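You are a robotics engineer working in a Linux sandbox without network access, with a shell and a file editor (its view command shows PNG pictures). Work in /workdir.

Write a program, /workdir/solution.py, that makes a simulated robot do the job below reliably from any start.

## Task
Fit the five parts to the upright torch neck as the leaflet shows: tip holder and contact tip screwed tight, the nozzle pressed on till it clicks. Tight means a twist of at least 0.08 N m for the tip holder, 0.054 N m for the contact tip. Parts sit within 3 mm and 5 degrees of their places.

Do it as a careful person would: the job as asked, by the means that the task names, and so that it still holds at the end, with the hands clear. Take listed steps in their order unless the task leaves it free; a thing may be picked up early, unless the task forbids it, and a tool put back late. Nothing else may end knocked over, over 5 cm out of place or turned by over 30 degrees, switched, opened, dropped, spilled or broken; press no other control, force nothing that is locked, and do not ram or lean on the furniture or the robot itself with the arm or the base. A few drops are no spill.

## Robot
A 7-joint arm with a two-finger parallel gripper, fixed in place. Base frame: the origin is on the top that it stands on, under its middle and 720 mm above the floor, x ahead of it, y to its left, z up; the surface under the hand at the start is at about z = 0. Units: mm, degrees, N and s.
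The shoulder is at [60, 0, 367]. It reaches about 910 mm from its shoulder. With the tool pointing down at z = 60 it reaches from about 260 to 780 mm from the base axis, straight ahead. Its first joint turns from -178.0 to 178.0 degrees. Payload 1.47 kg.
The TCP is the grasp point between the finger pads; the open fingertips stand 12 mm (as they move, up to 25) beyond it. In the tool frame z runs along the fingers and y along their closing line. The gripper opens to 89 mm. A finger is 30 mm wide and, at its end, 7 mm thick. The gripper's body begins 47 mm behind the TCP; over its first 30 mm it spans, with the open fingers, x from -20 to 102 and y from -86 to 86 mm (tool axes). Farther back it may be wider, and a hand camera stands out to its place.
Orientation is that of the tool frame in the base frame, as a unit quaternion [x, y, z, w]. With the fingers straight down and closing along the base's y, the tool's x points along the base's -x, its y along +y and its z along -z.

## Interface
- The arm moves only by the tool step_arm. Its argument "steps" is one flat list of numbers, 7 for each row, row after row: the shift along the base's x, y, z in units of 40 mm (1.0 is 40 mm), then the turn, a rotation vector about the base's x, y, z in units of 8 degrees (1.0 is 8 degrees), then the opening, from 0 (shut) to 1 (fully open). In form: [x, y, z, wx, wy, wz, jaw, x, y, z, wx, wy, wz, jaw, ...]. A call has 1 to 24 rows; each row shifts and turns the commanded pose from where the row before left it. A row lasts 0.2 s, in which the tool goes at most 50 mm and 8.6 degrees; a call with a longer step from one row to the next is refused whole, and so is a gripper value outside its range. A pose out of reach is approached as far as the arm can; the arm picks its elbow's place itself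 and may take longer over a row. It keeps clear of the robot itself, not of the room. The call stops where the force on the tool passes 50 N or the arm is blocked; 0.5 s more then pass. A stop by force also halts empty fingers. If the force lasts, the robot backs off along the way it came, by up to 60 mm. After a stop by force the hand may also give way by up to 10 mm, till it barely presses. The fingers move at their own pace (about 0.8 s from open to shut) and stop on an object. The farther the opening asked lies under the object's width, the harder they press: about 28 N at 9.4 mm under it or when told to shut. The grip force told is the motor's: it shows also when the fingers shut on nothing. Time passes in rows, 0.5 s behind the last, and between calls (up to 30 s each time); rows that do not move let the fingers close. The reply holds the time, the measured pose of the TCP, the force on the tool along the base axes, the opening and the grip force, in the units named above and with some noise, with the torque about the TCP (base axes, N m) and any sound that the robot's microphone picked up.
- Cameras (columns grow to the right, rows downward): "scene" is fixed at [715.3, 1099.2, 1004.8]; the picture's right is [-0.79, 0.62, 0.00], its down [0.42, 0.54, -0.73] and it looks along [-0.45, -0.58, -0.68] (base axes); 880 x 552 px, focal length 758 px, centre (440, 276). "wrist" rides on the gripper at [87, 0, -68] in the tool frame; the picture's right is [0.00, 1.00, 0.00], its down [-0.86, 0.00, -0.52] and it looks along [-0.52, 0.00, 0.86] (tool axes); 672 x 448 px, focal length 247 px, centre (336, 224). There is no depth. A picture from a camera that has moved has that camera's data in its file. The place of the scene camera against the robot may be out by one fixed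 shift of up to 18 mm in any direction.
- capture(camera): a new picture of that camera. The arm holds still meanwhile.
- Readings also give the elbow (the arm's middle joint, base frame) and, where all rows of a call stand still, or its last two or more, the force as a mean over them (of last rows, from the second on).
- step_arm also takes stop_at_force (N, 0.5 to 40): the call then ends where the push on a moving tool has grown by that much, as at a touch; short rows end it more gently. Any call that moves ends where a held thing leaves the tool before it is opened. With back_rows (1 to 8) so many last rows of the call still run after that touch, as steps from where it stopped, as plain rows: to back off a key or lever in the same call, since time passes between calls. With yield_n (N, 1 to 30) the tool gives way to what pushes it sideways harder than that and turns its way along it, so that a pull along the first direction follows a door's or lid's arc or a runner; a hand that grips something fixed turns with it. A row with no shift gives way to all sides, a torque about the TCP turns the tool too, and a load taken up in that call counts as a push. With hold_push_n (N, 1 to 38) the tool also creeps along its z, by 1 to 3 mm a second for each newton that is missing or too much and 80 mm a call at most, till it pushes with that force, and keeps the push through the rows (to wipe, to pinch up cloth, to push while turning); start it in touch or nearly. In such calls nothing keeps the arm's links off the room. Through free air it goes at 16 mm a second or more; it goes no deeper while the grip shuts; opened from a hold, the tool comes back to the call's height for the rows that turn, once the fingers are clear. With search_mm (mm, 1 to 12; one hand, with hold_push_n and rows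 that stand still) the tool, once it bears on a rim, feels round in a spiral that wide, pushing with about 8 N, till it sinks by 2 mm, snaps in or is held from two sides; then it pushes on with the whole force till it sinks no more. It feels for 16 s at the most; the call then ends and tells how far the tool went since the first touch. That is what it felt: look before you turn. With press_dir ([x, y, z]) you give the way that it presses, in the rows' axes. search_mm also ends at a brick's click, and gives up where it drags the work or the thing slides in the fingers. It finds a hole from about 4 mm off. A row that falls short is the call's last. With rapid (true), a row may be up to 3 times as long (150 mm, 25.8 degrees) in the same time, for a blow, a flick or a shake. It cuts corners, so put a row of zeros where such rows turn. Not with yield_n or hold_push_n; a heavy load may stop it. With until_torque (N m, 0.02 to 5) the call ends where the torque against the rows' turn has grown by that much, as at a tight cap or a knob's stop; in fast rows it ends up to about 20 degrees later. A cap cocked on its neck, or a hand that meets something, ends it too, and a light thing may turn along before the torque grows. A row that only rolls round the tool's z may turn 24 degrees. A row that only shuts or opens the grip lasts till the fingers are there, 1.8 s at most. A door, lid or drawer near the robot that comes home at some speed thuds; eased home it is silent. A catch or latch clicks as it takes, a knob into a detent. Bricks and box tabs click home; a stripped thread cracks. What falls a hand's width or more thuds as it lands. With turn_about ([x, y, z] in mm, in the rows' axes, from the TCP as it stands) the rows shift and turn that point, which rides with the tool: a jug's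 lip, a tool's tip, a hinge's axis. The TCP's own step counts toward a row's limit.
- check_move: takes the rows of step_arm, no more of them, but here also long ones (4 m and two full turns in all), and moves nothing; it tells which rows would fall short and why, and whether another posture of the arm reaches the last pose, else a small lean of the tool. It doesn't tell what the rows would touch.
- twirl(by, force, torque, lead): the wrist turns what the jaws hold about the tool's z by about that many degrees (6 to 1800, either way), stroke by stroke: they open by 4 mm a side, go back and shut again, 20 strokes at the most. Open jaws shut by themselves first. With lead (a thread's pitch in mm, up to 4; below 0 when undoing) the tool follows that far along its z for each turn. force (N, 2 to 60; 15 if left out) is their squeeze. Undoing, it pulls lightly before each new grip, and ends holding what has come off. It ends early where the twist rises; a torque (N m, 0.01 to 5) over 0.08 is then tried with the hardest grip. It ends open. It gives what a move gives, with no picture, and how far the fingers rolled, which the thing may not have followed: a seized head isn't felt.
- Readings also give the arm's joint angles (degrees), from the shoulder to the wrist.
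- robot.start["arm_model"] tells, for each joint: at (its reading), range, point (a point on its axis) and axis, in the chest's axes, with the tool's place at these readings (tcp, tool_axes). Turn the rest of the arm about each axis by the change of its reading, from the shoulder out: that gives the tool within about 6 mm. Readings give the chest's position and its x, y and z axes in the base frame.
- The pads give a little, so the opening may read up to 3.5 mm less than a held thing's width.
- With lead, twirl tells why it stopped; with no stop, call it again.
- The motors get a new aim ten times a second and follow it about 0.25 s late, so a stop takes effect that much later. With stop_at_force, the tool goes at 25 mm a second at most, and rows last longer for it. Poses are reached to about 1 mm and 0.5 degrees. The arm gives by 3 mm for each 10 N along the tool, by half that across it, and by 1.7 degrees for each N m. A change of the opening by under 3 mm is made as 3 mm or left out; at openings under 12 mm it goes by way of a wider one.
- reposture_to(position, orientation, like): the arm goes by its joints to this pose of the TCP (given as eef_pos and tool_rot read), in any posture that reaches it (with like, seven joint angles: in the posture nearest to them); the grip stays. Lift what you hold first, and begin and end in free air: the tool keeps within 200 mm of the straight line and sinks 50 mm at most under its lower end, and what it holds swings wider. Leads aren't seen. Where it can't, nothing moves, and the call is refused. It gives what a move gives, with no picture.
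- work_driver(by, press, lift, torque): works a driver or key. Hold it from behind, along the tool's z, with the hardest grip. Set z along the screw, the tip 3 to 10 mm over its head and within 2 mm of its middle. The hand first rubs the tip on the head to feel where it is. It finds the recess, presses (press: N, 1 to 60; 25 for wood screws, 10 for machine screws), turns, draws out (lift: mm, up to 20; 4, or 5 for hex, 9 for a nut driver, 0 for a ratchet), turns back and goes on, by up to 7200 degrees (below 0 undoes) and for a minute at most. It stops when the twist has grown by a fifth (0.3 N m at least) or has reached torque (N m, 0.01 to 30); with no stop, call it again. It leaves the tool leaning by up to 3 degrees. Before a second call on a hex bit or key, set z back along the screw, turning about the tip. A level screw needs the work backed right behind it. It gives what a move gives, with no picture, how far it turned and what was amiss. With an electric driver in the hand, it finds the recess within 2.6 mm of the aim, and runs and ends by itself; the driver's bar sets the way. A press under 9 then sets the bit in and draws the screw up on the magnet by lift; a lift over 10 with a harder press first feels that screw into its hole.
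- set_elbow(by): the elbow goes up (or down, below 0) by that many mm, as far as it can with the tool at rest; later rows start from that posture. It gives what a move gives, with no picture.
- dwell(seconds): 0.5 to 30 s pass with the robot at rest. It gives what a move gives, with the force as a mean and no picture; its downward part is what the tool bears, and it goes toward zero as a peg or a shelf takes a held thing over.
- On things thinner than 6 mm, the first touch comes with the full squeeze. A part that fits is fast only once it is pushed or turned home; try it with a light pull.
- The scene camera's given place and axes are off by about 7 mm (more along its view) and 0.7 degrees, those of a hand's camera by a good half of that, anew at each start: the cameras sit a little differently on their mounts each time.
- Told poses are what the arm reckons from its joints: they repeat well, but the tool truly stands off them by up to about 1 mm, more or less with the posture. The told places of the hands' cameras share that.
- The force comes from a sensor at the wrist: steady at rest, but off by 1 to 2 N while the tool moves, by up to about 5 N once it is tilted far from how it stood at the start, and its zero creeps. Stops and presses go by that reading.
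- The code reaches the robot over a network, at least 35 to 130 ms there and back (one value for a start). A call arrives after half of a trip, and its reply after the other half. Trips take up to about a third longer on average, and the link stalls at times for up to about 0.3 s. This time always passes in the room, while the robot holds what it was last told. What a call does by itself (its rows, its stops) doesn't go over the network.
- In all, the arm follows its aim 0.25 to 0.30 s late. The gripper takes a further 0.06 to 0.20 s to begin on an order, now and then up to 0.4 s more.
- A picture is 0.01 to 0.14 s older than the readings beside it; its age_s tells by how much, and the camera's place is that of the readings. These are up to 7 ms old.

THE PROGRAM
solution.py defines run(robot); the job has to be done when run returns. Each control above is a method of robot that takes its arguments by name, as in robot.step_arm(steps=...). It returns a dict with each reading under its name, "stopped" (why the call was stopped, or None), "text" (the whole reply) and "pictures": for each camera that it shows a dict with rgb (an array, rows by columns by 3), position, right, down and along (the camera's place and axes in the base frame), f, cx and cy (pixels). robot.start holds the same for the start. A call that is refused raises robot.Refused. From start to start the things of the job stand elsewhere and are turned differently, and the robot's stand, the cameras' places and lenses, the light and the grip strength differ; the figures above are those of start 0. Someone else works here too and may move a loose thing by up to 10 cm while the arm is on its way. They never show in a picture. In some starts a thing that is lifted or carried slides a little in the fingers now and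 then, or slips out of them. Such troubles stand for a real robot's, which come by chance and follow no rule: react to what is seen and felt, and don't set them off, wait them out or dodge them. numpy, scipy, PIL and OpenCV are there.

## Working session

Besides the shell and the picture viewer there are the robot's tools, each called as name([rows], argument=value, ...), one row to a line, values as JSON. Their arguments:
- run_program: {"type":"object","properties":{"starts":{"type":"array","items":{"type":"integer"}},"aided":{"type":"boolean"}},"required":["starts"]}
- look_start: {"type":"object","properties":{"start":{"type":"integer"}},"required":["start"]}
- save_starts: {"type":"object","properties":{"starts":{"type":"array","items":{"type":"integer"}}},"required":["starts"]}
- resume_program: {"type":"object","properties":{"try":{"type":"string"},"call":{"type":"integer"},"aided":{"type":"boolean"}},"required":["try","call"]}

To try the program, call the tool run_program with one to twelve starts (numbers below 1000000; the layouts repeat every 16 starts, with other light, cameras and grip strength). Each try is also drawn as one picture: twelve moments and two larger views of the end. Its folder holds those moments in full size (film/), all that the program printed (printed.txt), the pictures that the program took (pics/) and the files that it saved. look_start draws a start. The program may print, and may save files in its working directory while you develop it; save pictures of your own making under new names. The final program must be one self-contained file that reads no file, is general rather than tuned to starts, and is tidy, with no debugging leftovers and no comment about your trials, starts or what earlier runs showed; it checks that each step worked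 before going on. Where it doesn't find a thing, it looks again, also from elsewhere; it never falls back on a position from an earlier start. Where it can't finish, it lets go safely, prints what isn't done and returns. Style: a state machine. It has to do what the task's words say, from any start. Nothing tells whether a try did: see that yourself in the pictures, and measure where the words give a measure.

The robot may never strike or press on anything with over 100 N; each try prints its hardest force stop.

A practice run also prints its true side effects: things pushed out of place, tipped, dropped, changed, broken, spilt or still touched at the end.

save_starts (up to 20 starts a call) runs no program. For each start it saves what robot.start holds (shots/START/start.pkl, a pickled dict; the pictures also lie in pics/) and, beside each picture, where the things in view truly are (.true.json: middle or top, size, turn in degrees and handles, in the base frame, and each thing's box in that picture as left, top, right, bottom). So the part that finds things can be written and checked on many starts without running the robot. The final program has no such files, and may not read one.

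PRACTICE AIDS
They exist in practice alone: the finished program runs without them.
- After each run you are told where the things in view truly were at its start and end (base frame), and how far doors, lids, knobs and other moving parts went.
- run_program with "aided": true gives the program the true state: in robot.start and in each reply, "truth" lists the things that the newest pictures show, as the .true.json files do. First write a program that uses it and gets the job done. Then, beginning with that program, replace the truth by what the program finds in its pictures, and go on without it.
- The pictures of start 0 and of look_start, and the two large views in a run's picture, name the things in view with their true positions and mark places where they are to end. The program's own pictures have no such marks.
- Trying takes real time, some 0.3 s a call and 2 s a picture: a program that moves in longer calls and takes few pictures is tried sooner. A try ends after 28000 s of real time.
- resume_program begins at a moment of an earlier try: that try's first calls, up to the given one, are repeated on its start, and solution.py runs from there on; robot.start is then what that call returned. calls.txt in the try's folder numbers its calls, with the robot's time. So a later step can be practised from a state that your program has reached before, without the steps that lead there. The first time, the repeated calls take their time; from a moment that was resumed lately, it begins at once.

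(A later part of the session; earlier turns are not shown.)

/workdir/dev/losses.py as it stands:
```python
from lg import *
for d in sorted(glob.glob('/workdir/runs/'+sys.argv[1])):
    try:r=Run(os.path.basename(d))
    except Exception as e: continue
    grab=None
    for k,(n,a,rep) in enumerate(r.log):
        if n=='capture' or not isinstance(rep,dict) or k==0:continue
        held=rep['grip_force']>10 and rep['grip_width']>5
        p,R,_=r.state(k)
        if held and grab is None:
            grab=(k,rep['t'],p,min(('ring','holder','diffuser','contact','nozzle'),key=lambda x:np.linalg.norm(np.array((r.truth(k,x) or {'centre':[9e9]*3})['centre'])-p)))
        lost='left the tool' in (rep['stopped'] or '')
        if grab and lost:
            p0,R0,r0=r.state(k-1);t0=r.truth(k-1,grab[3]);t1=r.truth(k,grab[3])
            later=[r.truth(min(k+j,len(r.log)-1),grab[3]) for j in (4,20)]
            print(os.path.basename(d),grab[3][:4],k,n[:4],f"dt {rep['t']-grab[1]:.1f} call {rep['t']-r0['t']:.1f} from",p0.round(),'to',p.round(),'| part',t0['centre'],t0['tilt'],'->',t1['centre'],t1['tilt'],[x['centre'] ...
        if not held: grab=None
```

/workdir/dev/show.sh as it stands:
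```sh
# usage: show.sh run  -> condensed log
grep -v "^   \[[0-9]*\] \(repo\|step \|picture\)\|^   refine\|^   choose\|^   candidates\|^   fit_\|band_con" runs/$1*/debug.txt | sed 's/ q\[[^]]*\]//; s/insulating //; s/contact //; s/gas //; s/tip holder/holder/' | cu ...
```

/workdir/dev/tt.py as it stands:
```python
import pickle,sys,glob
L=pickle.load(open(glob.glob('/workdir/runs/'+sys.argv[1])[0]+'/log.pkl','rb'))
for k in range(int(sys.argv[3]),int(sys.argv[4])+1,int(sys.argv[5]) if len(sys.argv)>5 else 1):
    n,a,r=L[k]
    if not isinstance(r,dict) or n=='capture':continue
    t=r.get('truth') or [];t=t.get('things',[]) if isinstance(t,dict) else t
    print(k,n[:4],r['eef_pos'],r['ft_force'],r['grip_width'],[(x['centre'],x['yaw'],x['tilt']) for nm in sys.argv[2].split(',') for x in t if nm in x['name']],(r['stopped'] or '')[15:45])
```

View /workdir/start0/pics/000_scene.png

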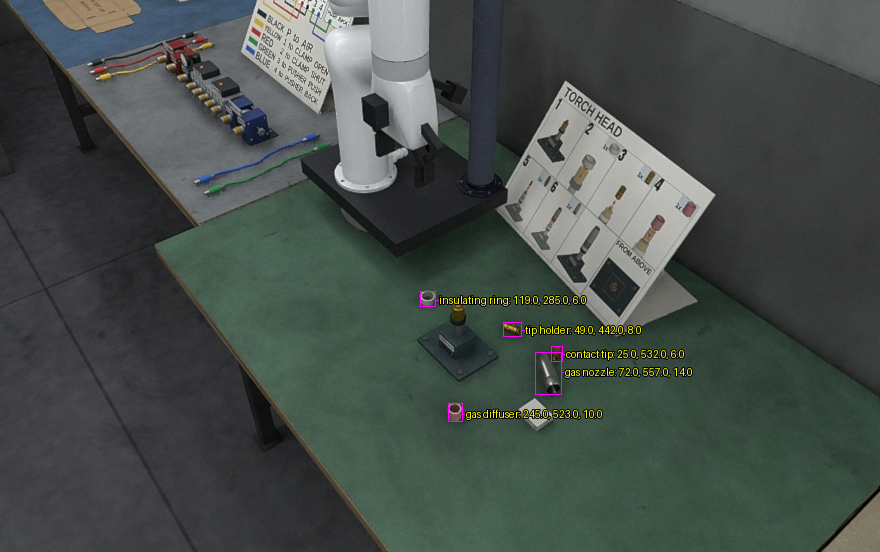

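```bash
cd /workdir; sh dev/show.sh 031_start4 170 | grep -n "" | sed -n '1,400p' | grep -v "twir\|identify" | cut -c1-170 | tail -150
```

```text
218:== take nozzle held None truth ([636.0, 323.0, 14.0], 90)
219:   [708] stepG t1246.1 [622.6,324.7,32.7] F[-0.1,-0.3,0.2] M0.0 w44.0    
220:   [709] stepG t1249.2 [622.4,324.6,24.0] F[-0.8,-0.6,2.3] M0.02 w44.0    
221:== move_aside nozzle held P([13.42 -0.   11.43] az-0.0 el0.1) truth ([636.0, 323.0, 62.0], 90)
222:   [714] stepG t1260.2 [538.3,321.4,32.3] F[-0.3,-0.2,-0.9] M-0.01 w27.6    
223:   [715] stepG t1263.8 [538.8,321.9,25.3] F[0.3,-0.2,0.3] M0.0 w27.6   TOUCH 
224:   [716] stepG t1265.1 [538.8,321.9,25.3] F[0.1,-0.4,0.7] M0.0 w27.6   TOUCH 
225:== inspect nozzle held None truth ([552.0, 325.0, 14.0], 90)
228:== take nozzle held None truth ([552.0, 325.0, 14.0], 90)
229:   [731] stepG t1286.6 [550.3,323.3,35.2] F[-0.4,-0.4,0.1] M-0.03 w45.9    
230:   [732] stepG t1289.6 [550.2,323.1,27.6] F[-1.0,-0.6,1.6] M-0.05 w45.9    
231:== roll_over nozzle held P([ 4.08 -0.   14.23] az-0.0 el-17.7) truth ([551.0, 324.0, 56.0], 90)
232:   [742] stepG t1311.9 [537.7,332.7,44.4] F[-0.3,-0.6,-0.6] M0.1 w27.3    
233:   [743] stepG t1316.4 [538.1,332.6,34.7] F[-0.3,-0.4,0.8] M0.09 w27.3   TOUCH 
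234:   [744] stepG t1318.0 [538.0,332.6,34.7] F[-0.4,-0.6,1.2] M0.09 w27.3   TOUCH 
235:== inspect nozzle held None truth ([551.0, 327.0, 36.0], 0)
238:== take nozzle held None truth ([551.0, 327.0, 36.0], 0)
239:   [760] stepG t1343.0 [551.5,326.0,54.2] F[-0.5,-0.5,0.1] M0.0 w45.6    
240:   [761] stepG t1344.0 [551.6,325.9,49.6] F[-0.4,-0.5,0.0] M-0.01 w45.6    
241:   [762] stepG t1346.5 [551.2,325.8,42.5] F[-0.4,-0.3,0.1] M-0.01 w45.6    
242:== carry_to_torch nozzle held P([ 0.35 -0.    6.6 ] az0.0 el-90.0) truth ([551.0, 326.0, 106.0], 0)
243:== slip_on nozzle held P([ 0.35 -0.    6.6 ] az0.0 el-90.0) truth ([483.0, 203.0, 216.0], 0)
244:   measure_slide P([482.82 202.43 216.2 ] az103.2 el89.8) 0.0s
245:   [773] stepG t1365.9 [483.3,202.6,176.9] F[-0.3,-0.5,-0.9] M-0.01 w27.3    
246:   [774] stepG t1367.8 [483.5,202.8,173.5] F[-0.4,-0.4,0.3] M0.0 w27.3   TOUCH 
247:   [775] stepG t1369.3 [483.5,202.7,173.5] F[-0.7,-0.7,0.8] M0.0 w27.3   TOUCH 
248:   [777] stepG t1376.0 [482.2,201.2,161.8] F[-0.3,-0.7,0.7] M-0.01 w27.3   TOUCH 
249:   [779] stepG t1381.7 [481.6,201.7,150.6] F[-0.1,-0.6,0.8] M0.0 w27.3   TOUCH 
250:== press nozzle held P([ 0.35 -0.    6.7 ] az0.0 el-90.0) truth ([481.0, 202.0, 145.0], 5)
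251:   [784] stepG t1391.8 [483.1,202.8,204.1] F[-0.6,-0.6,0.9] M0.0 w0.0   TOUCH 
252:   [785] stepG t1393.2 [483.3,202.9,204.1] F[-0.5,-0.6,0.9] M-0.01 w0.0   TOUCH 
253:nozzle: no click; it stands 6.6 mm proud
254:== recover nozzle held None truth ([484.0, 205.0, 138.0], 3)
255:== retake nozzle held None truth ([484.0, 205.0, 138.0], 3)
256:   [816] stepG t1435.3 [483.2,202.4,179.4] F[-0.5,-0.5,0.3] M-0.01 w52.1    ['stops so far: 1, the hardest at 52 N']
257:   [817] stepG t1438.5 [483.3,202.4,147.9] F[-0.4,-0.5,0.4] M-0.01 w52.1    ['stops so far: 1, the hardest at 52 N']
258:   measure_slide P([483.11 202.8  136.66] az0.0 el90.0) 0.1s
259:== press nozzle held P([ 0.46  0.   12.24] az0.0 el-90.0) truth ([485.0, 204.0, 138.0], 3)
260:   [824] stepG t1452.4 [483.2,202.5,199.5] F[-0.2,-0.1,0.6] M-0.01 w0.0   TOUCH ['stops so far: 1, the hardest at 52 N']
261:   [825] stepG t1453.6 [483.1,202.4,199.5] F[-0.4,-0.3,0.7] M-0.01 w0.0   TOUCH ['stops so far: 1, the hardest at 52 N']
262:nozzle: no click; it stands 2.0 mm proud
263:== recover nozzle held None truth ([485.0, 204.0, 134.0], 4)
264:== retake nozzle held None truth ([485.0, 204.0, 134.0], 4)
265:   [855] stepG t1495.1 [483.2,202.8,179.4] F[-0.3,-0.6,0.4] M-0.01 w52.4    ['stops so far: 1, the hardest at 52 N']
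266:   [856] stepG t1498.4 [483.3,202.7,148.1] F[-0.4,-0.8,0.4] M-0.01 w52.4    ['stops so far: 1, the hardest at 52 N']
267:   measure_slide P([483.15 202.73 149.72] az0.0 el90.0) 0.1s
268:== slip_on nozzle held P([-0.17 -0.   -1.62] az0.0 el-90.0) truth ([485.0, 204.0, 134.0], 4)
269:   measure_slide P([482.55 202.52 215.81] az-77.1 el89.9) 0.0s
270:   [862] stepG t1507.5 [483.5,203.1,176.6] F[-0.7,-0.6,0.4] M-0.01 w27.3   TOUCH ['stops so far: 1, the hardest at 52 N']
271:   [863] stepG t1508.6 [483.5,203.0,176.5] F[-0.5,-0.7,0.3] M0.0 w27.3   TOUCH ['stops so far: 1, the hardest at 52 N']
272:   [864] stepG t1510.2 [483.5,203.0,176.5] F[-0.6,-0.7,0.5] M-0.01 w27.3   TOUCH ['stops so far: 1, the hardest at 52 N']
273:   [866] stepG t1516.6 [482.1,202.0,154.2] F[-0.1,-0.5,0.7] M-0.01 w27.3   TOUCH ['stops so far: 1, the hardest at 52 N']
274:   [868] stepG t1534.9 [480.8,202.0,151.1] F[1.6,1.0,-0.1] M-0.09 w26.7   TOUCH ['stops so far: 1, the hardest at 52 N']
275:   [870] stepG t1548.7 [482.7,203.0,148.0] F[-0.1,-0.5,0.6] M-0.01 w26.7   TOUCH ['stops so far: 1, the hardest at 52 N']
276:   [872] stepG t1557.7 [482.4,202.2,147.5] F[-0.2,-0.6,0.7] M-0.08 w26.7   TOUCH ['stops so far: 1, the hardest at 52 N']
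277:   measure_slide P([482.55 202.32 216.41] az-121.4 el89.5) 0.0s
278:   [876] stepG t1564.8 [483.3,203.1,177.1] F[-0.6,-0.8,0.5] M-0.01 w26.7   TOUCH ['stops so far: 1, the hardest at 52 N']
279:   [877] stepG t1566.0 [483.2,203.1,177.1] F[-0.5,-0.8,0.6] M-0.01 w26.7   TOUCH ['stops so far: 1, the hardest at 52 N']
280:   [878] stepG t1567.3 [483.3,203.2,177.1] F[-0.3,-0.8,0.7] M-0.01 w26.7   TOUCH ['stops so far: 1, the hardest at 52 N']
281:   [880] stepG t1574.0 [484.5,204.8,161.4] F[-0.4,-0.9,0.7] M-0.01 w26.7   TOUCH ['stops so far: 1, the hardest at 52 N']
282:   [882] stepG t1581.1 [480.7,201.9,153.9] F[0.0,-0.6,0.7] M-0.01 w26.7   TOUCH ['stops so far: 1, the hardest at 52 N']
283:   [884] stepG t1599.7 [481.5,201.1,151.1] F[-0.9,0.2,0.9] M-0.01 w26.7   TOUCH ['stops so far: 1, the hardest at 52 N']
284:   [886] stepG t1617.4 [483.1,202.6,147.8] F[-0.4,-0.6,0.6] M-0.04 w26.7   TOUCH ['stops so far: 1, the hardest at 52 N']
285:   [888] stepG t1636.0 [480.9,200.4,146.6] F[0.0,0.4,0.5] M0.0 w26.7   TOUCH ['stops so far: 1, the hardest at 52 N']
286:   measure_slide P([480.33 200.4  216.8 ] az-123.8 el86.4) 0.0s
287:   [892] stepG t1643.1 [483.9,202.8,175.6] F[-0.3,-0.9,-0.7] M-0.01 w26.7   TOUCH ['stops so far: 1, the hardest at 52 N']
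288:   [893] stepG t1644.2 [483.6,202.7,174.9] F[-0.4,-0.7,-0.6] M-0.02 w26.7   TOUCH ['stops so far: 1, the hardest at 52 N']
289:   [894] stepG t1647.5 [482.9,202.8,166.1] F[-0.6,-0.8,-0.7] M-0.01 w26.7   TOUCH ['stops so far: 1, the hardest at 52 N']
290:   [895] stepG t1648.6 [482.8,202.9,165.6] F[-0.8,-0.7,-0.4] M-0.01 w26.7   TOUCH ['stops so far: 1, the hardest at 52 N']
291:   [897] stepG t1652.8 [482.2,202.6,155.0] F[-0.4,-0.5,0.9] M-0.01 w26.7   TOUCH ['stops so far: 1, the hardest at 52 N']
292:   [899] stepG t1671.4 [481.1,202.1,151.3] F[3.2,-0.4,-0.1] M-0.01 w26.7   TOUCH ['stops so far: 1, the hardest at 52 N']
293:   [901] stepG t1689.7 [484.0,202.0,149.2] F[0.0,-0.4,0.9] M-0.02 w26.7   TOUCH ['stops so far: 1, the hardest at 52 N']
294:   [903] stepG t1703.6 [482.3,200.6,147.1] F[-0.1,-0.2,1.0] M0.02 w26.7   TOUCH ['stops so far: 1, the hardest at 52 N']
295:   [905] stepG t1711.4 [480.7,201.5,146.5] F[-0.4,-0.4,0.7] M-0.09 w26.7   TOUCH ['stops so far: 1, the hardest at 52 N']
296:nozzle: it does not go onto the torch
297:== recover nozzle held P([-0.13 -0.   -1.21] az180.0 el-90.0) truth ([481.0, 202.0, 134.0], 4)
298:== move_aside nozzle held P([-0.13 -0.   -1.21] az180.0 el-90.0) truth ([482.0, 202.0, 214.0], 4)
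299:   [913] stepG t1729.3 [607.4,130.9,50.4] F[-0.6,-0.5,0.2] M-0.01 w26.7   TOUCH ['stops so far: 1, the hardest at 52 N']
300:   [914] stepG t1730.5 [607.2,130.9,50.3] F[-0.9,-0.6,0.4] M-0.01 w26.7   TOUCH ['stops so far: 1, the hardest at 52 N']
301:nozzle: it did not meet the bench at the bench's height
302:== recover nozzle held P([-0.13 -0.   -1.21] az180.0 el-90.0) truth ([609.0, 132.0, 37.0], 2)
303:== move_aside nozzle held P([-0.13 -0.   -1.21] az180.0 el-90.0) truth ([609.0, 132.0, 96.0], 2)
304:   [921] stepG t1743.8 [496.2,46.5,50.2] F[-0.6,-0.7,0.6] M0.0 w26.7   TOUCH ['stops so far: 1, the hardest at 52 N']
305:   [922] stepG t1744.9 [495.3,47.2,50.2] F[-0.2,-0.8,-0.7] M0.0 w26.7   TOUCH ['stops so far: 1, the hardest at 52 N']
306:nozzle: it did not meet the bench at the bench's height
307:== recover nozzle held P([-0.13 -0.   -1.21] az180.0 el-90.0) truth ([497.0, 48.0, 36.0], 0)
308:== move_aside nozzle held P([-0.13 -0.   -1.21] az180.0 el-90.0) truth ([497.0, 47.0, 97.0], 0)
309:   [933] stepG t1770.0 [495.8,355.0,53.6] F[-0.1,-0.3,0.5] M0.01 w26.7   TOUCH ['stops so far: 1, the hardest at 52 N']
310:   [934] stepG t1771.1 [495.7,355.0,53.6] F[-0.4,-0.8,0.8] M0.0 w26.7   TOUCH ['stops so far: 1, the hardest at 52 N']
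311:nozzle: it did not meet the bench at the bench's height
312:== recover nozzle held P([-0.13 -0.   -1.21] az180.0 el-90.0) truth ([497.0, 357.0, 36.0], 0)
313:== move_aside nozzle held P([-0.13 -0.   -1.21] az180.0 el-90.0) truth ([496.0, 357.0, 93.0], 0)
314:   [941] stepG t1784.2 [607.2,271.1,53.6] F[0.0,-0.7,0.4] M-0.01 w26.7   TOUCH ['stops so far: 1, the hardest at 52 N']
315:   [942] stepG t1785.3 [607.1,270.9,53.6] F[0.1,-0.3,0.4] M0.01 w26.7   TOUCH ['stops so far: 1, the hardest at 52 N']
316:nozzle: it did not meet the bench at the bench's height
317:== recover nozzle held P([-0.13 -0.   -1.21] az180.0 el-90.0) truth ([609.0, 272.0, 36.0], 0)
318:== move_aside nozzle held P([-0.13 -0.   -1.21] az180.0 el-90.0) truth ([609.0, 271.0, 93.0], 0)
319:   [949] stepG t1801.2 [383.9,299.4,53.6] F[-0.2,-1.1,0.5] M-0.01 w26.7   TOUCH ['stops so far: 1, the hardest at 52 N']
320:   [950] stepG t1802.3 [383.6,299.1,53.6] F[-0.6,-1.3,1.1] M0.0 w26.7   TOUCH ['stops so far: 1, the hardest at 52 N']
321:nozzle: it did not meet the bench at the bench's height
322:== recover nozzle held P([-0.13 -0.   -1.21] az180.0 el-90.0) truth ([385.0, 300.0, 36.0], 0)
323:== move_aside nozzle held P([-0.13 -0.   -1.21] az180.0 el-90.0) truth ([384.0, 300.0, 93.0], 1)
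324:   [957] stepG t1817.2 [606.9,383.7,55.9] F[0.3,-0.5,0.5] M0.0 w26.7   TOUCH ['stops so far: 1, the hardest at 52 N']
325:   [958] stepG t1818.4 [606.5,383.5,55.9] F[-0.5,-1.1,1.1] M0.0 w26.7   TOUCH ['stops so far: 1, the hardest at 52 N']
326:nozzle: it did not meet the bench at the bench's height
327:== recover nozzle held P([-0.13 -0.   -1.21] az180.0 el-90.0) truth ([608.0, 384.0, 36.0], 0)
328:== move_aside nozzle held P([-0.13 -0.   -1.21] az180.0 el-90.0) truth ([608.0, 384.0, 90.0], 0)
329:   [965] stepG t1832.1 [692.0,214.8,55.9] F[0.6,-0.8,0.5] M0.0 w26.7   TOUCH ['stops so far: 1, the hardest at 52 N']
330:   [966] stepG t1833.2 [691.8,214.7,55.9] F[0.0,-0.8,1.0] M0.0 w26.7   TOUCH ['stops so far: 1, the hardest at 52 N']
331:nozzle: it did not meet the bench at the bench's height
332:== recover nozzle held P([-0.13 -0.   -1.21] az180.0 el-90.0) truth ([694.0, 214.0, 36.0], 0)
333:== move_aside nozzle held P([-0.13 -0.   -1.21] az180.0 el-90.0) truth ([693.0, 214.0, 90.0], 0)
334:   [984] stepG t1873.1 [355.5,-289.9,59.6] F[-0.4,-0.6,0.8] M0.0 w26.7   TOUCH ['stops so far: 1, the hardest at 52 N']
335:   [985] stepG t1874.2 [355.4,-289.8,59.6] F[-0.3,-0.3,0.8] M0.0 w26.7   TOUCH ['stops so far: 1, the hardest at 52 N']
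336:nozzle: it did not meet the bench at the bench's height
337:== recover nozzle held P([-0.13 -0.   -1.21] az180.0 el-90.0) truth ([356.0, -291.0, 36.0], 0)
338:== move_aside nozzle held P([-0.13 -0.   -1.21] az180.0 el-90.0) truth ([356.0, -291.0, 87.0], 0)
339:   [991] stepG t1885.3 [382.7,-176.7,59.5] F[-0.2,-0.8,0.9] M0.0 w26.7   TOUCH ['stops so far: 1, the hardest at 52 N']
340:   [992] stepG t1886.4 [382.6,-176.6,59.5] F[0.0,-0.8,0.8] M0.0 w26.7   TOUCH ['stops so far: 1, the hardest at 52 N']
341:nozzle: it did not meet the bench at the bench's height
342:== recover nozzle held P([-0.13 -0.   -1.21] az180.0 el-90.0) truth ([384.0, -177.0, 36.0], 0)
343:== move_aside nozzle held P([-0.13 -0.   -1.21] az180.0 el-90.0) truth ([384.0, -177.0, 87.0], 0)
344:   [1002] stepG t1906.5 [411.6,-9.6,59.6] F[0.0,-0.8,0.9] M0.0 w26.7   TOUCH ['stops so far: 1, the hardest at 52 N']
345:   [1003] stepG t1907.7 [411.4,-9.6,59.6] F[-0.3,-0.9,1.1] M0.01 w26.7   TOUCH ['stops so far: 1, the hardest at 52 N']
346:nozzle: it did not meet the bench at the bench's height
347:== recover nozzle held P([-0.13 -0.   -1.21] az180.0 el-90.0) truth ([413.0, -10.0, 36.0], 0)
348:== move_aside nozzle held P([-0.13 -0.   -1.21] az180.0 el-90.0) truth ([412.0, -9.0, 87.0], 0)
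349:   [1009] stepG t1918.7 [411.3,102.7,59.5] F[0.1,-0.9,0.5] M0.0 w26.7   TOUCH ['stops so far: 1, the hardest at 52 N']
350:   [1010] stepG t1919.8 [411.1,102.6,59.5] F[-0.3,-1.1,1.4] M0.0 w26.7   TOUCH ['stops so far: 1, the hardest at 52 N']
351:nozzle: it did not meet the bench at the bench's height
352:== recover nozzle held P([-0.13 -0.   -1.21] az180.0 el-90.0) truth ([413.0, 104.0, 36.0], 0)
353:== move_aside nozzle held P([-0.13 -0.   -1.21] az180.0 el-90.0) truth ([413.0, 104.0, 87.0], 0)
354:   [1019] stepG t1936.5 [355.4,215.1,63.6] F[0.0,-1.0,0.7] M0.0 w26.7   TOUCH ['stops so far: 1, the hardest at 52 N']
355:   [1020] stepG t1937.5 [355.3,215.0,63.6] F[-0.2,-1.1,1.4] M0.0 w26.7   TOUCH ['stops so far: 1, the hardest at 52 N']
356:nozzle: it did not meet the bench at the bench's height
357:== recover nozzle held P([-0.13 -0.   -1.21] az180.0 el-90.0) truth ([356.0, 217.0, 36.0], 0)
358:== move_aside nozzle held P([-0.13 -0.   -1.21] az180.0 el-90.0) truth ([355.0, 217.0, 82.0], 0)
359:   [1027] stepG t1950.8 [411.1,411.3,63.5] F[0.1,-1.0,0.5] M0.0 w26.7   TOUCH ['stops so far: 1, the hardest at 52 N']
360:   [1028] stepG t1951.9 [411.0,411.2,63.5] F[-0.1,-1.2,1.0] M0.0 w26.7   TOUCH ['stops so far: 1, the hardest at 52 N']
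361:nozzle: it did not meet the bench at the bench's height
362:== recover nozzle held P([-0.13 -0.   -1.21] az180.0 el-90.0) truth ([412.0, 413.0, 36.0], 0)
363:== move_aside nozzle held P([-0.13 -0.   -1.21] az180.0 el-90.0) truth ([412.0, 413.0, 83.0], 0)
364:   [1035] stepG t1963.8 [523.1,467.4,63.7] F[0.1,-0.6,0.6] M-0.01 w26.7   TOUCH ['stops so far: 1, the hardest at 52 N']
365:   [1036] stepG t1964.9 [523.1,467.4,63.7] F[-0.3,-1.0,0.7] M-0.01 w26.7   TOUCH ['stops so far: 1, the hardest at 52 N']
366:nozzle: it did not meet the bench at the bench's height
367:== give_up nozzle held P([-0.13 -0.   -1.21] az180.0 el-90.0) truth ([524.0, 469.0, 36.0], 1)
368:   [1037] stepG t1966.0 [523.0,467.3,63.7] F[0.3,-0.5,0.8] M0.0 w26.7   TOUCH ['stops so far: 1, the hardest at 52 N']
369:Not done: nozzle
370:== finish nozzle held None truth ([524.0, 468.0, 36.0], 0)
371:  END [483.06 202.91   0.  ] [ 0.43 -0.23 -7.48 -0.34 -0.28  0.16] [ 0.44 -1.78 -0.  ] cpu 43 left ['nozzle']
```

```bash
cd /workdir/dev; python losses.py '0[23][012]_*' 2>&1 | cut -c1-250
```

```text
020_start1 hold 135 step dt 8.9 call 1.5 from [411. 306. 231.] to [413. 260. 205.] | part [418.0, 302.0, 211.0] 92 -> [503.0, 219.0, 8.0] 90 [[520.0, 283.0, 8.0], [520.0, 283.0, 8.0]] rolled 109
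020_start1 cont 300 step dt 1.4 call 1.4 from [315. 105.  29.] to [315. 105.  70.] | part [312.0, 100.0, 6.0] 90 -> [313.0, 101.0, 6.0] 90 [[313.0, 101.0, 6.0], [313.0, 101.0, 6.0]] rolled 4
022_start14 hold 100 step dt 1.9 call 1.9 from [501. 412.  28.] to [501. 412.  73.] | part [509.0, 408.0, 8.0] 90 -> [454.0, 438.0, 8.0] 90 [[454.0, 438.0, 8.0], [469.0, 537.0, 8.0]] rolled 129
022_start14 hold 151 step dt 14.5 call 2.0 from [448. 430.  71.] to [448. 430.  51.] | part [449.0, 430.0, 52.0] 90 -> [448.0, 430.0, 8.0] 90 [[448.0, 430.0, 8.0], [448.0, 430.0, 8.0]] rolled 0
022_start14 nozz 434 step dt 3.4 call 1.2 from [589. 261. 112.] to [573. 260. 142.] | part [588.0, 261.0, 105.0] 0 -> [601.0, 343.0, 17.0] 92 [[600.0, 340.0, 14.0], [600.0, 340.0, 14.0]] rolled 85
031_start2 hold 102 step dt 4.4 call 2.6 from [414. 106.  73.] to [418.  97.  96.] | part [423.0, 108.0, 52.0] 90 -> [432.0, 98.0, 8.0] 90 [[432.0, 98.0, 8.0], [432.0, 98.0, 8.0]] rolled 14
031_start2 cont 315 step dt 6.0 call 4.2 from [224. 348.  74.] to [306. 415. 116.] | part [225.0, 355.0, 51.0] 90 -> [319.0, 441.0, 6.0] 90 [[319.0, 441.0, 6.0], [319.0, 441.0, 6.0]] rolled 29
031_start2 nozz 550 step dt 141.1 call 1.6 from [447. 124. 110.] to [447. 125.  94.] | part [452.0, 117.0, 56.0] 12 -> [432.0, 79.0, 14.0] 90 [[394.0, 84.0, 14.0], [394.0, 84.0, 14.0]] rolled 67
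031_start3 hold 127 step dt 7.2 call 2.7 from [435.  11. 114.] to [454. 109. 128.] | part [438.0, 20.0, 93.0] 90 -> [412.0, 90.0, 8.0] 90 [[412.0, 90.0, 8.0], [412.0, 90.0, 8.0]] rolled 46
031_start3 hold 503 step dt 13.7 call 2.4 from [624. 269.  72.] to [645. 310. 107.] | part [631.0, 258.0, 54.0] 32 -> [651.0, 315.0, 8.0] 90 [[651.0, 315.0, 8.0], [651.0, 315.0, 8.0]] rolled 8
031_start3 nozz 761 step dt 1.7 call 1.7 from [642. 159.  29.] to [641. 158.  72.] | part [639.0, 160.0, 14.0] 90 -> [648.0, 147.0, 14.0] 90 [[648.0, 147.0, 14.0], [648.0, 147.0, 14.0]] rolled 13
031_start3 nozz 800 step dt 14.6 call 2.5 from [642. 187. 188.] to [649. 202. 249.] | part [654.0, 185.0, 179.0] 77 -> [742.0, 193.0, 15.0] 91 [[573.0, 277.0, 14.0], [573.0, 277.0, 14.0]] rolled 107
031_start4 hold 167 step dt 4.7 call 2.9 from [523. 327.  78.] to [517. 270. 180.] | part [523.0, 327.0, 59.0] 0 -> [546.0, 253.0, 8.0] 90 [[546.0, 253.0, 8.0], [546.0, 253.0, 8.0]] rolled 34
031_start4 hold 198 step dt 1.6 call 1.6 from [553. 260.  25.] to [552. 259.  74.] | part [547.0, 253.0, 8.0] 90 -> [545.0, 253.0, 8.0] 90 [[545.0, 253.0, 8.0], [545.0, 253.0, 8.0]] rolled 9
031_start4 hold 271 step dt 35.8 call 2.2 from [568. 182. 206.] to [546. 111. 243.] | part [578.0, 161.0, 190.0] 14 -> [578.0, 161.0, 190.0] 14 [[578.0, 161.0, 190.0], [578.0, 161.0, 190.0]] rolled 59
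031_start4 hold 457 step dt 5.8 call 3.9 from [504. 385.  72.] to [420. 343.  74.] | part [502.0, 395.0, 51.0] 90 -> [426.0, 364.0, 8.0] 90 [[426.0, 364.0, 8.0], [426.0, 364.0, 8.0]] rolled 22
031_start5 nozz 366 step dt 6.0 call 1.5 from [ 547. -331.  186.] to [ 511. -317.  222.] | part [548.0, -330.0, 179.0] 0 -> [496.0, -380.0, 19.0] 102 [[499.0, -374.0, 14.0], [499.0, -374.0, 14.0]] rolled 58
031_start8 cont 248 step dt 17.5 call 2.8 from [334. 570. 318.] to [345. 581. 197.] | part [321.0, 589.0, 311.0] 0 -> [263.0, 709.0, 6.0] 90 [[265.0, 710.0, 6.0], [265.0, 710.0, 6.0]] rolled 152
031_start8 cont 309 step dt 1.4 call 1.4 from [124. 568.  29.] to [125. 568.  68.] | part [124.0, 561.0, 6.0] 90 -> [125.0, 562.0, 6.0] 90 [[125.0, 562.0, 6.0], [125.0, 562.0, 6.0]] rolled 6
031_start8 nozz 434 step dt 9.0 call 2.7 from [152. 669.  78.] to [118. 569.  75.] | part [160.0, 667.0, 62.0] 82 -> [135.0, 559.0, 14.0] 90 [[135.0, 559.0, 14.0], [135.0, 559.0, 14.0]] rolled 20
```

```bash
cd /workdir/dev; python tt.py 031_start2 nozzle 470 552 2>&1 | cut -c1-160 | head -90
```

```text
470 step [435.9, 254.0, 229.1] [-1.2, 0.4, 7.9] 23.2 [([433.0, 254.0, 176.0], 164.0, 4)] 
471 step [435.9, 253.9, 229.8] [-0.4, -0.1, -0.9] 23.2 [([433.0, 254.0, 177.0], 164.0, 4)] 
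472 step [435.9, 253.9, 229.9] [-0.3, 0.0, -1.0] 23.2 [([433.0, 254.0, 177.0], 164.0, 4)] 
473 step [435.9, 252.7, 321.0] [-0.2, -0.1, -1.1] 23.2 [([433.0, 252.0, 268.0], 164.0, 4)] 
474 step [492.8, 231.3, 247.6] [0.1, -0.1, -0.3] 23.2 [([490.0, 232.0, 194.0], 154.0, 4)] 
475 step [534.8, 196.7, 168.4] [-0.3, -0.3, -1.0] 23.2 [([532.0, 198.0, 115.0], 144.0, 5)] 
476 step [559.0, 152.5, 89.9] [-0.6, 0.8, 2.4] 23.2 [([556.0, 154.0, 37.0], 134.0, 4)] 
477 step [558.9, 152.4, 89.9] [0.2, 0.9, 2.8] 23.2 [([556.0, 154.0, 37.0], 135.0, 4)] 
478 step [558.6, 152.3, 89.9] [-0.6, 0.2, 1.4] 23.2 [([556.0, 154.0, 37.0], 135.0, 4)] 2: the force on the tool chang
479 step [558.5, 152.3, 89.9] [-0.4, 0.0, 0.2] 23.2 [([556.0, 154.0, 37.0], 135.0, 4)] 
480 step [558.3, 152.0, 109.7] [0.0, -0.3, -1.0] 23.2 [([556.0, 153.0, 57.0], 135.0, 4)] 
481 step [586.2, 264.0, 127.3] [-0.2, 0.1, -0.9] 23.2 [([584.0, 265.0, 74.0], 135.0, 4)] 
482 step [587.7, 264.4, 89.8] [-0.6, 0.3, 3.1] 23.2 [([585.0, 266.0, 37.0], 135.0, 4)] 
483 step [587.7, 264.4, 89.8] [-0.7, 0.1, 3.1] 23.2 [([585.0, 266.0, 37.0], 135.0, 4)] 
484 step [587.6, 264.5, 89.8] [-0.4, -0.1, 0.8] 23.2 [([585.0, 266.0, 37.0], 135.0, 4)] 2: the force on the tool chang
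485 step [587.0, 263.8, 89.7] [-0.3, 0.3, 0.5] 23.2 [([585.0, 265.0, 37.0], 136.0, 4)] 
486 step [586.2, 264.0, 109.9] [-0.3, -0.2, -1.3] 23.2 [([584.0, 265.0, 57.0], 136.0, 4)] 
487 step [499.2, 319.4, 169.2] [-0.1, -0.1, -0.8] 23.2 [([496.0, 320.0, 117.0], 145.0, 4)] 
488 step [407.4, 347.0, 214.0] [-0.1, 0.1, -0.7] 23.2 [([404.0, 347.0, 161.0], 155.0, 4)] 
489 step [305.6, 347.6, 246.5] [0.2, -0.6, -0.8] 23.2 [([303.0, 347.0, 194.0], 166.0, 4)] 
490 step [308.3, 355.7, 161.3] [-0.3, -0.2, -0.7] 23.2 [([305.0, 355.0, 109.0], 166.0, 4)] 
491 step [306.3, 348.6, 89.5] [-0.9, 0.2, 5.3] 23.2 [([303.0, 348.0, 37.0], 166.0, 4)] 
492 step [306.2, 348.6, 89.5] [-1.0, 0.2, 5.0] 23.2 [([303.0, 348.0, 37.0], 166.0, 4)] 
493 step [305.8, 347.7, 89.5] [-0.4, -0.5, 0.8] 23.2 [([303.0, 346.0, 37.0], 166.0, 4)] 2: the force on the tool chang
494 step [305.8, 347.6, 89.5] [-0.2, -0.4, 0.5] 23.2 [([303.0, 346.0, 37.0], 166.0, 4)] 
495 step [305.5, 347.1, 109.9] [-0.4, -0.3, -0.8] 23.2 [([302.0, 346.0, 57.0], 166.0, 4)] 
496 step [194.5, 348.0, 127.7] [-0.1, -0.1, -0.7] 23.2 [([192.0, 347.0, 75.0], 166.0, 4)] 
497 step [195.1, 349.3, 89.4] [-1.2, -1.0, 5.4] 23.2 [([191.0, 348.0, 37.0], 167.0, 5)] 
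498 step [195.1, 349.2, 89.4] [-0.9, -0.9, 5.4] 23.2 [([191.0, 348.0, 37.0], 167.0, 5)] 
499 step [195.1, 348.9, 89.4] [-0.1, 0.2, 0.1] 23.2 [([191.0, 347.0, 37.0], 167.0, 6)] 2: the force on the tool chang
500 step [194.9, 349.0, 89.6] [0.0, 0.1, 0.6] 23.2 [([191.0, 346.0, 37.0], 167.0, 6)] 
501 step [194.3, 347.8, 109.5] [-0.4, -0.5, -1.1] 23.2 [([190.0, 345.0, 57.0], 167.0, 6)] 
502 step [81.5, 376.3, 127.6] [0.0, -0.4, -1.2] 23.2 [([79.0, 372.0, 76.0], -163.0, 6)] 
503 repo [82.5, 376.5, 127.6] [-0.4, -0.4, -0.8] 23.2 [([80.0, 372.0, 75.0], -163.0, 6)] 
504 step [82.1, 377.0, 89.2] [-0.8, -1.4, 3.9] 23.2 [([80.0, 372.0, 37.0], -163.0, 6)] 
505 step [82.1, 377.0, 89.2] [-1.0, -1.4, 3.7] 23.2 [([80.0, 372.0, 37.0], -163.0, 6)] 
506 step [82.2, 377.2, 89.3] [0.2, -0.7, 0.9] 23.2 [([80.0, 372.0, 37.0], -163.0, 7)] 2: the force on the tool chang
507 step [82.9, 376.7, 89.3] [-0.5, -0.5, 0.3] 23.2 [([81.0, 372.0, 37.0], -163.0, 7)] 
508 step [82.6, 376.7, 109.6] [0.1, -0.4, -0.6] 23.2 [([80.0, 372.0, 58.0], -163.0, 7)] 
509 step [194.1, 420.9, 105.2] [-0.5, -0.4, -0.9] 23.2 [([190.0, 417.0, 53.0], -174.0, 7)] 
510 step [313.2, 428.2, 97.6] [-0.3, -0.6, -0.9] 23.2 [([309.0, 425.0, 46.0], 175.0, 7)] 
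511 step [420.5, 404.1, 89.2] [0.1, -1.3, 2.4] 23.2 [([416.0, 401.0, 38.0], 167.0, 8)] 
512 step [420.0, 404.2, 89.2] [1.0, -1.0, 2.9] 23.2 [([415.0, 401.0, 38.0], 167.0, 8)] 
513 step [418.8, 403.9, 89.2] [-1.1, -0.3, 1.6] 23.2 [([414.0, 401.0, 38.0], 167.0, 8)] 2: the force on the tool chang
514 step [418.8, 403.9, 89.2] [-0.1, 0.0, 0.3] 23.2 [([414.0, 401.0, 38.0], 167.0, 8)] 
515 step [418.7, 403.7, 109.5] [-0.2, -0.3, -0.8] 23.2 [([414.0, 400.0, 58.0], 167.0, 8)] 
516 step [530.6, 376.0, 127.3] [-0.1, -0.5, -0.9] 23.2 [([526.0, 372.0, 76.0], 167.0, 8)] 
517 step [531.6, 376.6, 89.2] [-0.9, -1.1, 3.3] 23.2 [([527.0, 373.0, 38.0], 167.0, 8)] 
518 step [531.5, 376.6, 89.2] [-0.4, -1.1, 2.5] 23.2 [([527.0, 373.0, 38.0], 167.0, 8)] 
519 step [531.5, 376.5, 89.2] [0.2, -0.3, 0.2] 23.2 [([527.0, 373.0, 38.0], 167.0, 9)] 3: the force on the tool chang
520 step [530.3, 376.0, 89.0] [0.6, -0.6, 0.0] 23.2 [([525.0, 372.0, 38.0], 167.0, 9)] 
521 step [530.6, 376.2, 110.2] [-0.1, -0.3, -0.9] 23.2 [([526.0, 373.0, 58.0], 167.0, 9)] 
522 step [613.5, 281.0, 118.6] [0.0, 0.0, -0.8] 23.2 [([607.0, 278.0, 67.0], 151.0, 9)] 
523 step [669.6, 180.4, 127.3] [0.1, -0.2, -0.9] 23.2 [([663.0, 179.0, 76.0], 137.0, 9)] 
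524 step [669.9, 180.6, 89.1] [-0.2, -0.6, 2.5] 23.2 [([664.0, 179.0, 38.0], 137.0, 9)] 
525 step [669.8, 180.6, 89.1] [-0.1, -0.4, 2.7] 23.2 [([664.0, 179.0, 38.0], 137.0, 9)] 
526 step [669.8, 180.6, 89.2] [-0.1, -0.6, 1.4] 23.2 [([663.0, 179.0, 38.0], 137.0, 10)] 3: the force on the tool chang
527 step [669.8, 180.5, 89.2] [0.2, -0.7, 0.7] 23.2 [([663.0, 179.0, 38.0], 137.0, 10)] 
528 step [669.8, 179.6, 109.7] [-0.1, -0.4, -1.0] 23.2 [([663.0, 179.0, 58.0], 137.0, 10)] 
529 step [560.1, 146.4, 125.4] [0.0, -0.1, -1.1] 23.2 [([553.0, 146.0, 74.0], 135.0, 10)] 
530 step [446.7, 124.6, 127.4] [-0.1, -0.3, -0.9] 22.3 [([440.0, 124.0, 73.0], 138.0, 9)] 
531 step [448.7, 124.2, 92.3] [-1.7, -2.7, 12.9] 22.3 [([441.0, 123.0, 38.0], 138.0, 10)] 
532 step [448.9, 124.2, 92.3] [-1.9, -2.6, 12.0] 22.3 [([442.0, 123.0, 38.0], 138.0, 10)] 
533 step [449.1, 124.1, 92.3] [0.0, -0.6, 0.6] 22.3 [([442.0, 123.0, 38.0], 138.0, 10)] 
534 step [448.5, 124.5, 109.9] [-0.1, 0.0, -1.1] 22.3 [([441.0, 123.0, 56.0], 138.0, 10)] 
535 step [448.3, 124.2, 92.4] [-1.0, -1.8, 10.7] 22.3 [([442.0, 119.0, 38.0], 168.0, 11)] 
536 step [448.3, 124.5, 92.4] [-0.9, -1.7, 10.5] 22.3 [([442.0, 119.0, 38.0], 168.0, 11)] 
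537 step [448.4, 124.5, 92.4] [0.3, -0.6, 0.1] 22.3 [([442.0, 119.0, 38.0], 168.0, 11)] 
538 step [448.5, 124.3, 109.7] [0.1, -0.4, -1.0] 22.3 [([442.0, 119.0, 56.0], 168.0, 11)] 
539 step [448.0, 124.9, 92.3] [-1.5, -1.2, 8.9] 22.3 [([445.0, 117.0, 38.0], -162.0, 12)] 
540 step [448.0, 125.0, 92.3] [-1.5, -1.3, 9.0] 22.3 [([445.0, 117.0, 38.0], -162.0, 12)] 
541 step [448.0, 125.0, 92.3] [-0.2, -0.5, 0.4] 22.3 [([445.0, 117.0, 38.0], -163.0, 12)] 
542 step [447.8, 124.8, 109.8] [-0.4, -0.3, -0.9] 22.3 [([445.0, 117.0, 56.0], -163.0, 12)] 
543 step [447.8, 124.8, 150.0] [0.2, -0.3, -1.0] 22.3 [([444.0, 117.0, 96.0], -163.0, 12)] 
544 step [447.4, 124.8, 165.5] [0.2, -0.6, -1.1] 22.3 [([448.0, 116.0, 111.0], -130.0, 12)] 
545 step [446.2, 124.7, 177.8] [-0.2, -0.2, -0.9] 22.3 [([451.0, 117.0, 124.0], -103.0, 12)] 
546 step [447.6, 125.0, 92.0] [-2.0, -0.6, 9.7] 22.3 [([453.0, 117.0, 38.0], -102.0, 12)] 
547 step [447.7, 124.9, 92.0] [-1.9, -0.8, 9.3] 22.3 [([453.0, 117.0, 38.0], -102.0, 12)] 
548 step [447.7, 124.9, 92.0] [-0.2, -0.5, 0.6] 22.3 [([453.0, 117.0, 38.0], -102.0, 12)] 
549 step [447.2, 124.4, 110.3] [-0.1, -0.4, -1.0] 22.3 [([452.0, 117.0, 56.0], -102.0, 12)] 
550 step [447.0, 124.7, 93.8] [0.0, -0.4, 0.1] 0.0 [([432.0, 79.0, 14.0], -7.0, 90)] 6: the held thing left the too
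551 step [447.0, 124.7, 93.8] [-0.3, -0.1, 0.4] 0.0 [([395.0, 84.0, 14.0], 173.0, 90)] 
552 step [447.3, 124.5, 110.0] [-0.1, 0.0, 0.2] 0.0 [([394.0, 84.0, 14.0], 173.0, 90)] 
```

```bash
cd /workdir/dev; cat slides2.py; python slides2.py '0[23][012]_*' 2>&1 | cut -c1-220 | head -40
```

```text
from lg import *
for d in sorted(glob.glob('/workdir/runs/'+sys.argv[1])):
    try:r=Run(os.path.basename(d))
    except Exception as e: continue
    cur=None
    for k,(n,a,rep) in enumerate(r.log):
        if n=='capture' or not isinstance(rep,dict) or k==0:continue
        held=rep['grip_force']>10 and rep['grip_width']>5
        p,R,_=r.state(k)
        if held:
            if cur is None:
                near=min(('ring','holder','diffuser','contact','nozzle'),key=lambda x:np.linalg.norm(np.array((r.truth(k,x) or {'centre':[9e9]*3})['centre'])-p));cur=[near,k,[]]
            t=r.truth(k,cur[0]);cur[2].append(np.r_[k,(np.array(t['centre'])-p)@R,t['tilt'],np.degrees(np.arccos(np.clip(-R[2,2],-1,1))),bool(rep['stopped'])])
        elif cur:
            v=np.array(cur[2]);g=np.argmax(v[:,6]>0) if (v[:,6]>0).any() else len(v);v=v[:max(g,1)]
            tl=v[:,4]+v[:,5] if v[0,4]>45 and v[0,5]>10 else v[:,4]
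            if abs(v[:,1:4]-v[0,1:4]).max()>2.2 or (v[0,5]<3 and abs(v[:,4]-v[0,4]).max()>2):
                print(os.path.basename(d),cur[0]);print(v[:,:6].T.round(0).astype(int))
            cur=None
020_start1 holder
[[167 168 169 170 171 172 173 174 175 176 177 178]
 [ -3  -2  -2  -2  -2  -1  -2  -1  -4  -5  -5  -4]
 [  1   1   1   1   1   0  -1   0   0   0   0   0]
 [ 23  23  22  22  23  23  24  24  25  25  25  25]
 [ 90  90  91  90  63  25   0   1   3   2   2   2]
 [ 18  18  19  18   9  47  72  71  71  72  72  72]]
020_start6 holder
[[106 107 108 109 110 111 112 113 114 115 116 117]
 [ -3  -2  -2  -2  -2  -2  -2  -2  -3  -2  -2  -2]
 [ -2  -1  -1  -1   0   0   0   1   2   2   1   1]
 [ 22  21  22  22  21  21  22  21  22  22  22  22]
 [ 90  90  90  96  92  93  70  38   1   0   0   0]
 [ 18  18  18  27  37  38  50  61  72  72  72  72]]
020_start6 contact
[[238 239 240 241 242 243]
 [  1   1   1   1   1   1]
 [ -1  -1   0   1   1   1]
 [ 22  21  22  21  21  21]
 [106 106  98  91  91  91]
 [ 15  15   8   0   0   0]]
020_start6 contact
[[261 262 263 264 265 266 267 268 269 270]
 [  1   1   1   2   3   2   2   3   3   3]
 [  1   0   1   0   0   0   0   0   0   0]
 [ 22  22  23  24  24  25  24  25  24  24]
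 [ 90  90  73  33  33   0   0   0   0   0]
 [ 18  18  33  56  56  72  72  72  72  72]]
022_start10 ring
[[55 56 57 58 59 60 61 62 63 64 65 67 68 69]
 [ 0  0  0  0  0  0  0  0  0  0  0  0 -1  0]
 [ 0  0  0  0  0  0  0  0  1  0  0  0  0  0]
 [20 21 20 21 21 21 20 21 20 20 20 21 21 21]
 [ 0  0  0 19 34 33 31  0  0  0  0  0  0  0]
 [ 0  0  0 19 34 33 31  0  0  0  0  0  0  0]]
022_start14 diffuser
[[262 263 264 265 266 267 268 269 272 273 274 275 276 277 278 279 280 281 283 284 285]
 [ -1  -1  -1  -2   0  -1  -1  -1  -1  -1  -1   0   0  -1  -1  -1  -1  -1  -1   0  -1]
 [  0   0   1   0   0  -1  -1   0   0   0   0   0   0   0   0   0   0   0   0   0   0]
 [ 17  17  18  18  18  18  17  18  18  18  18  17  18  17  17  18  18  18  18  17  17]
```

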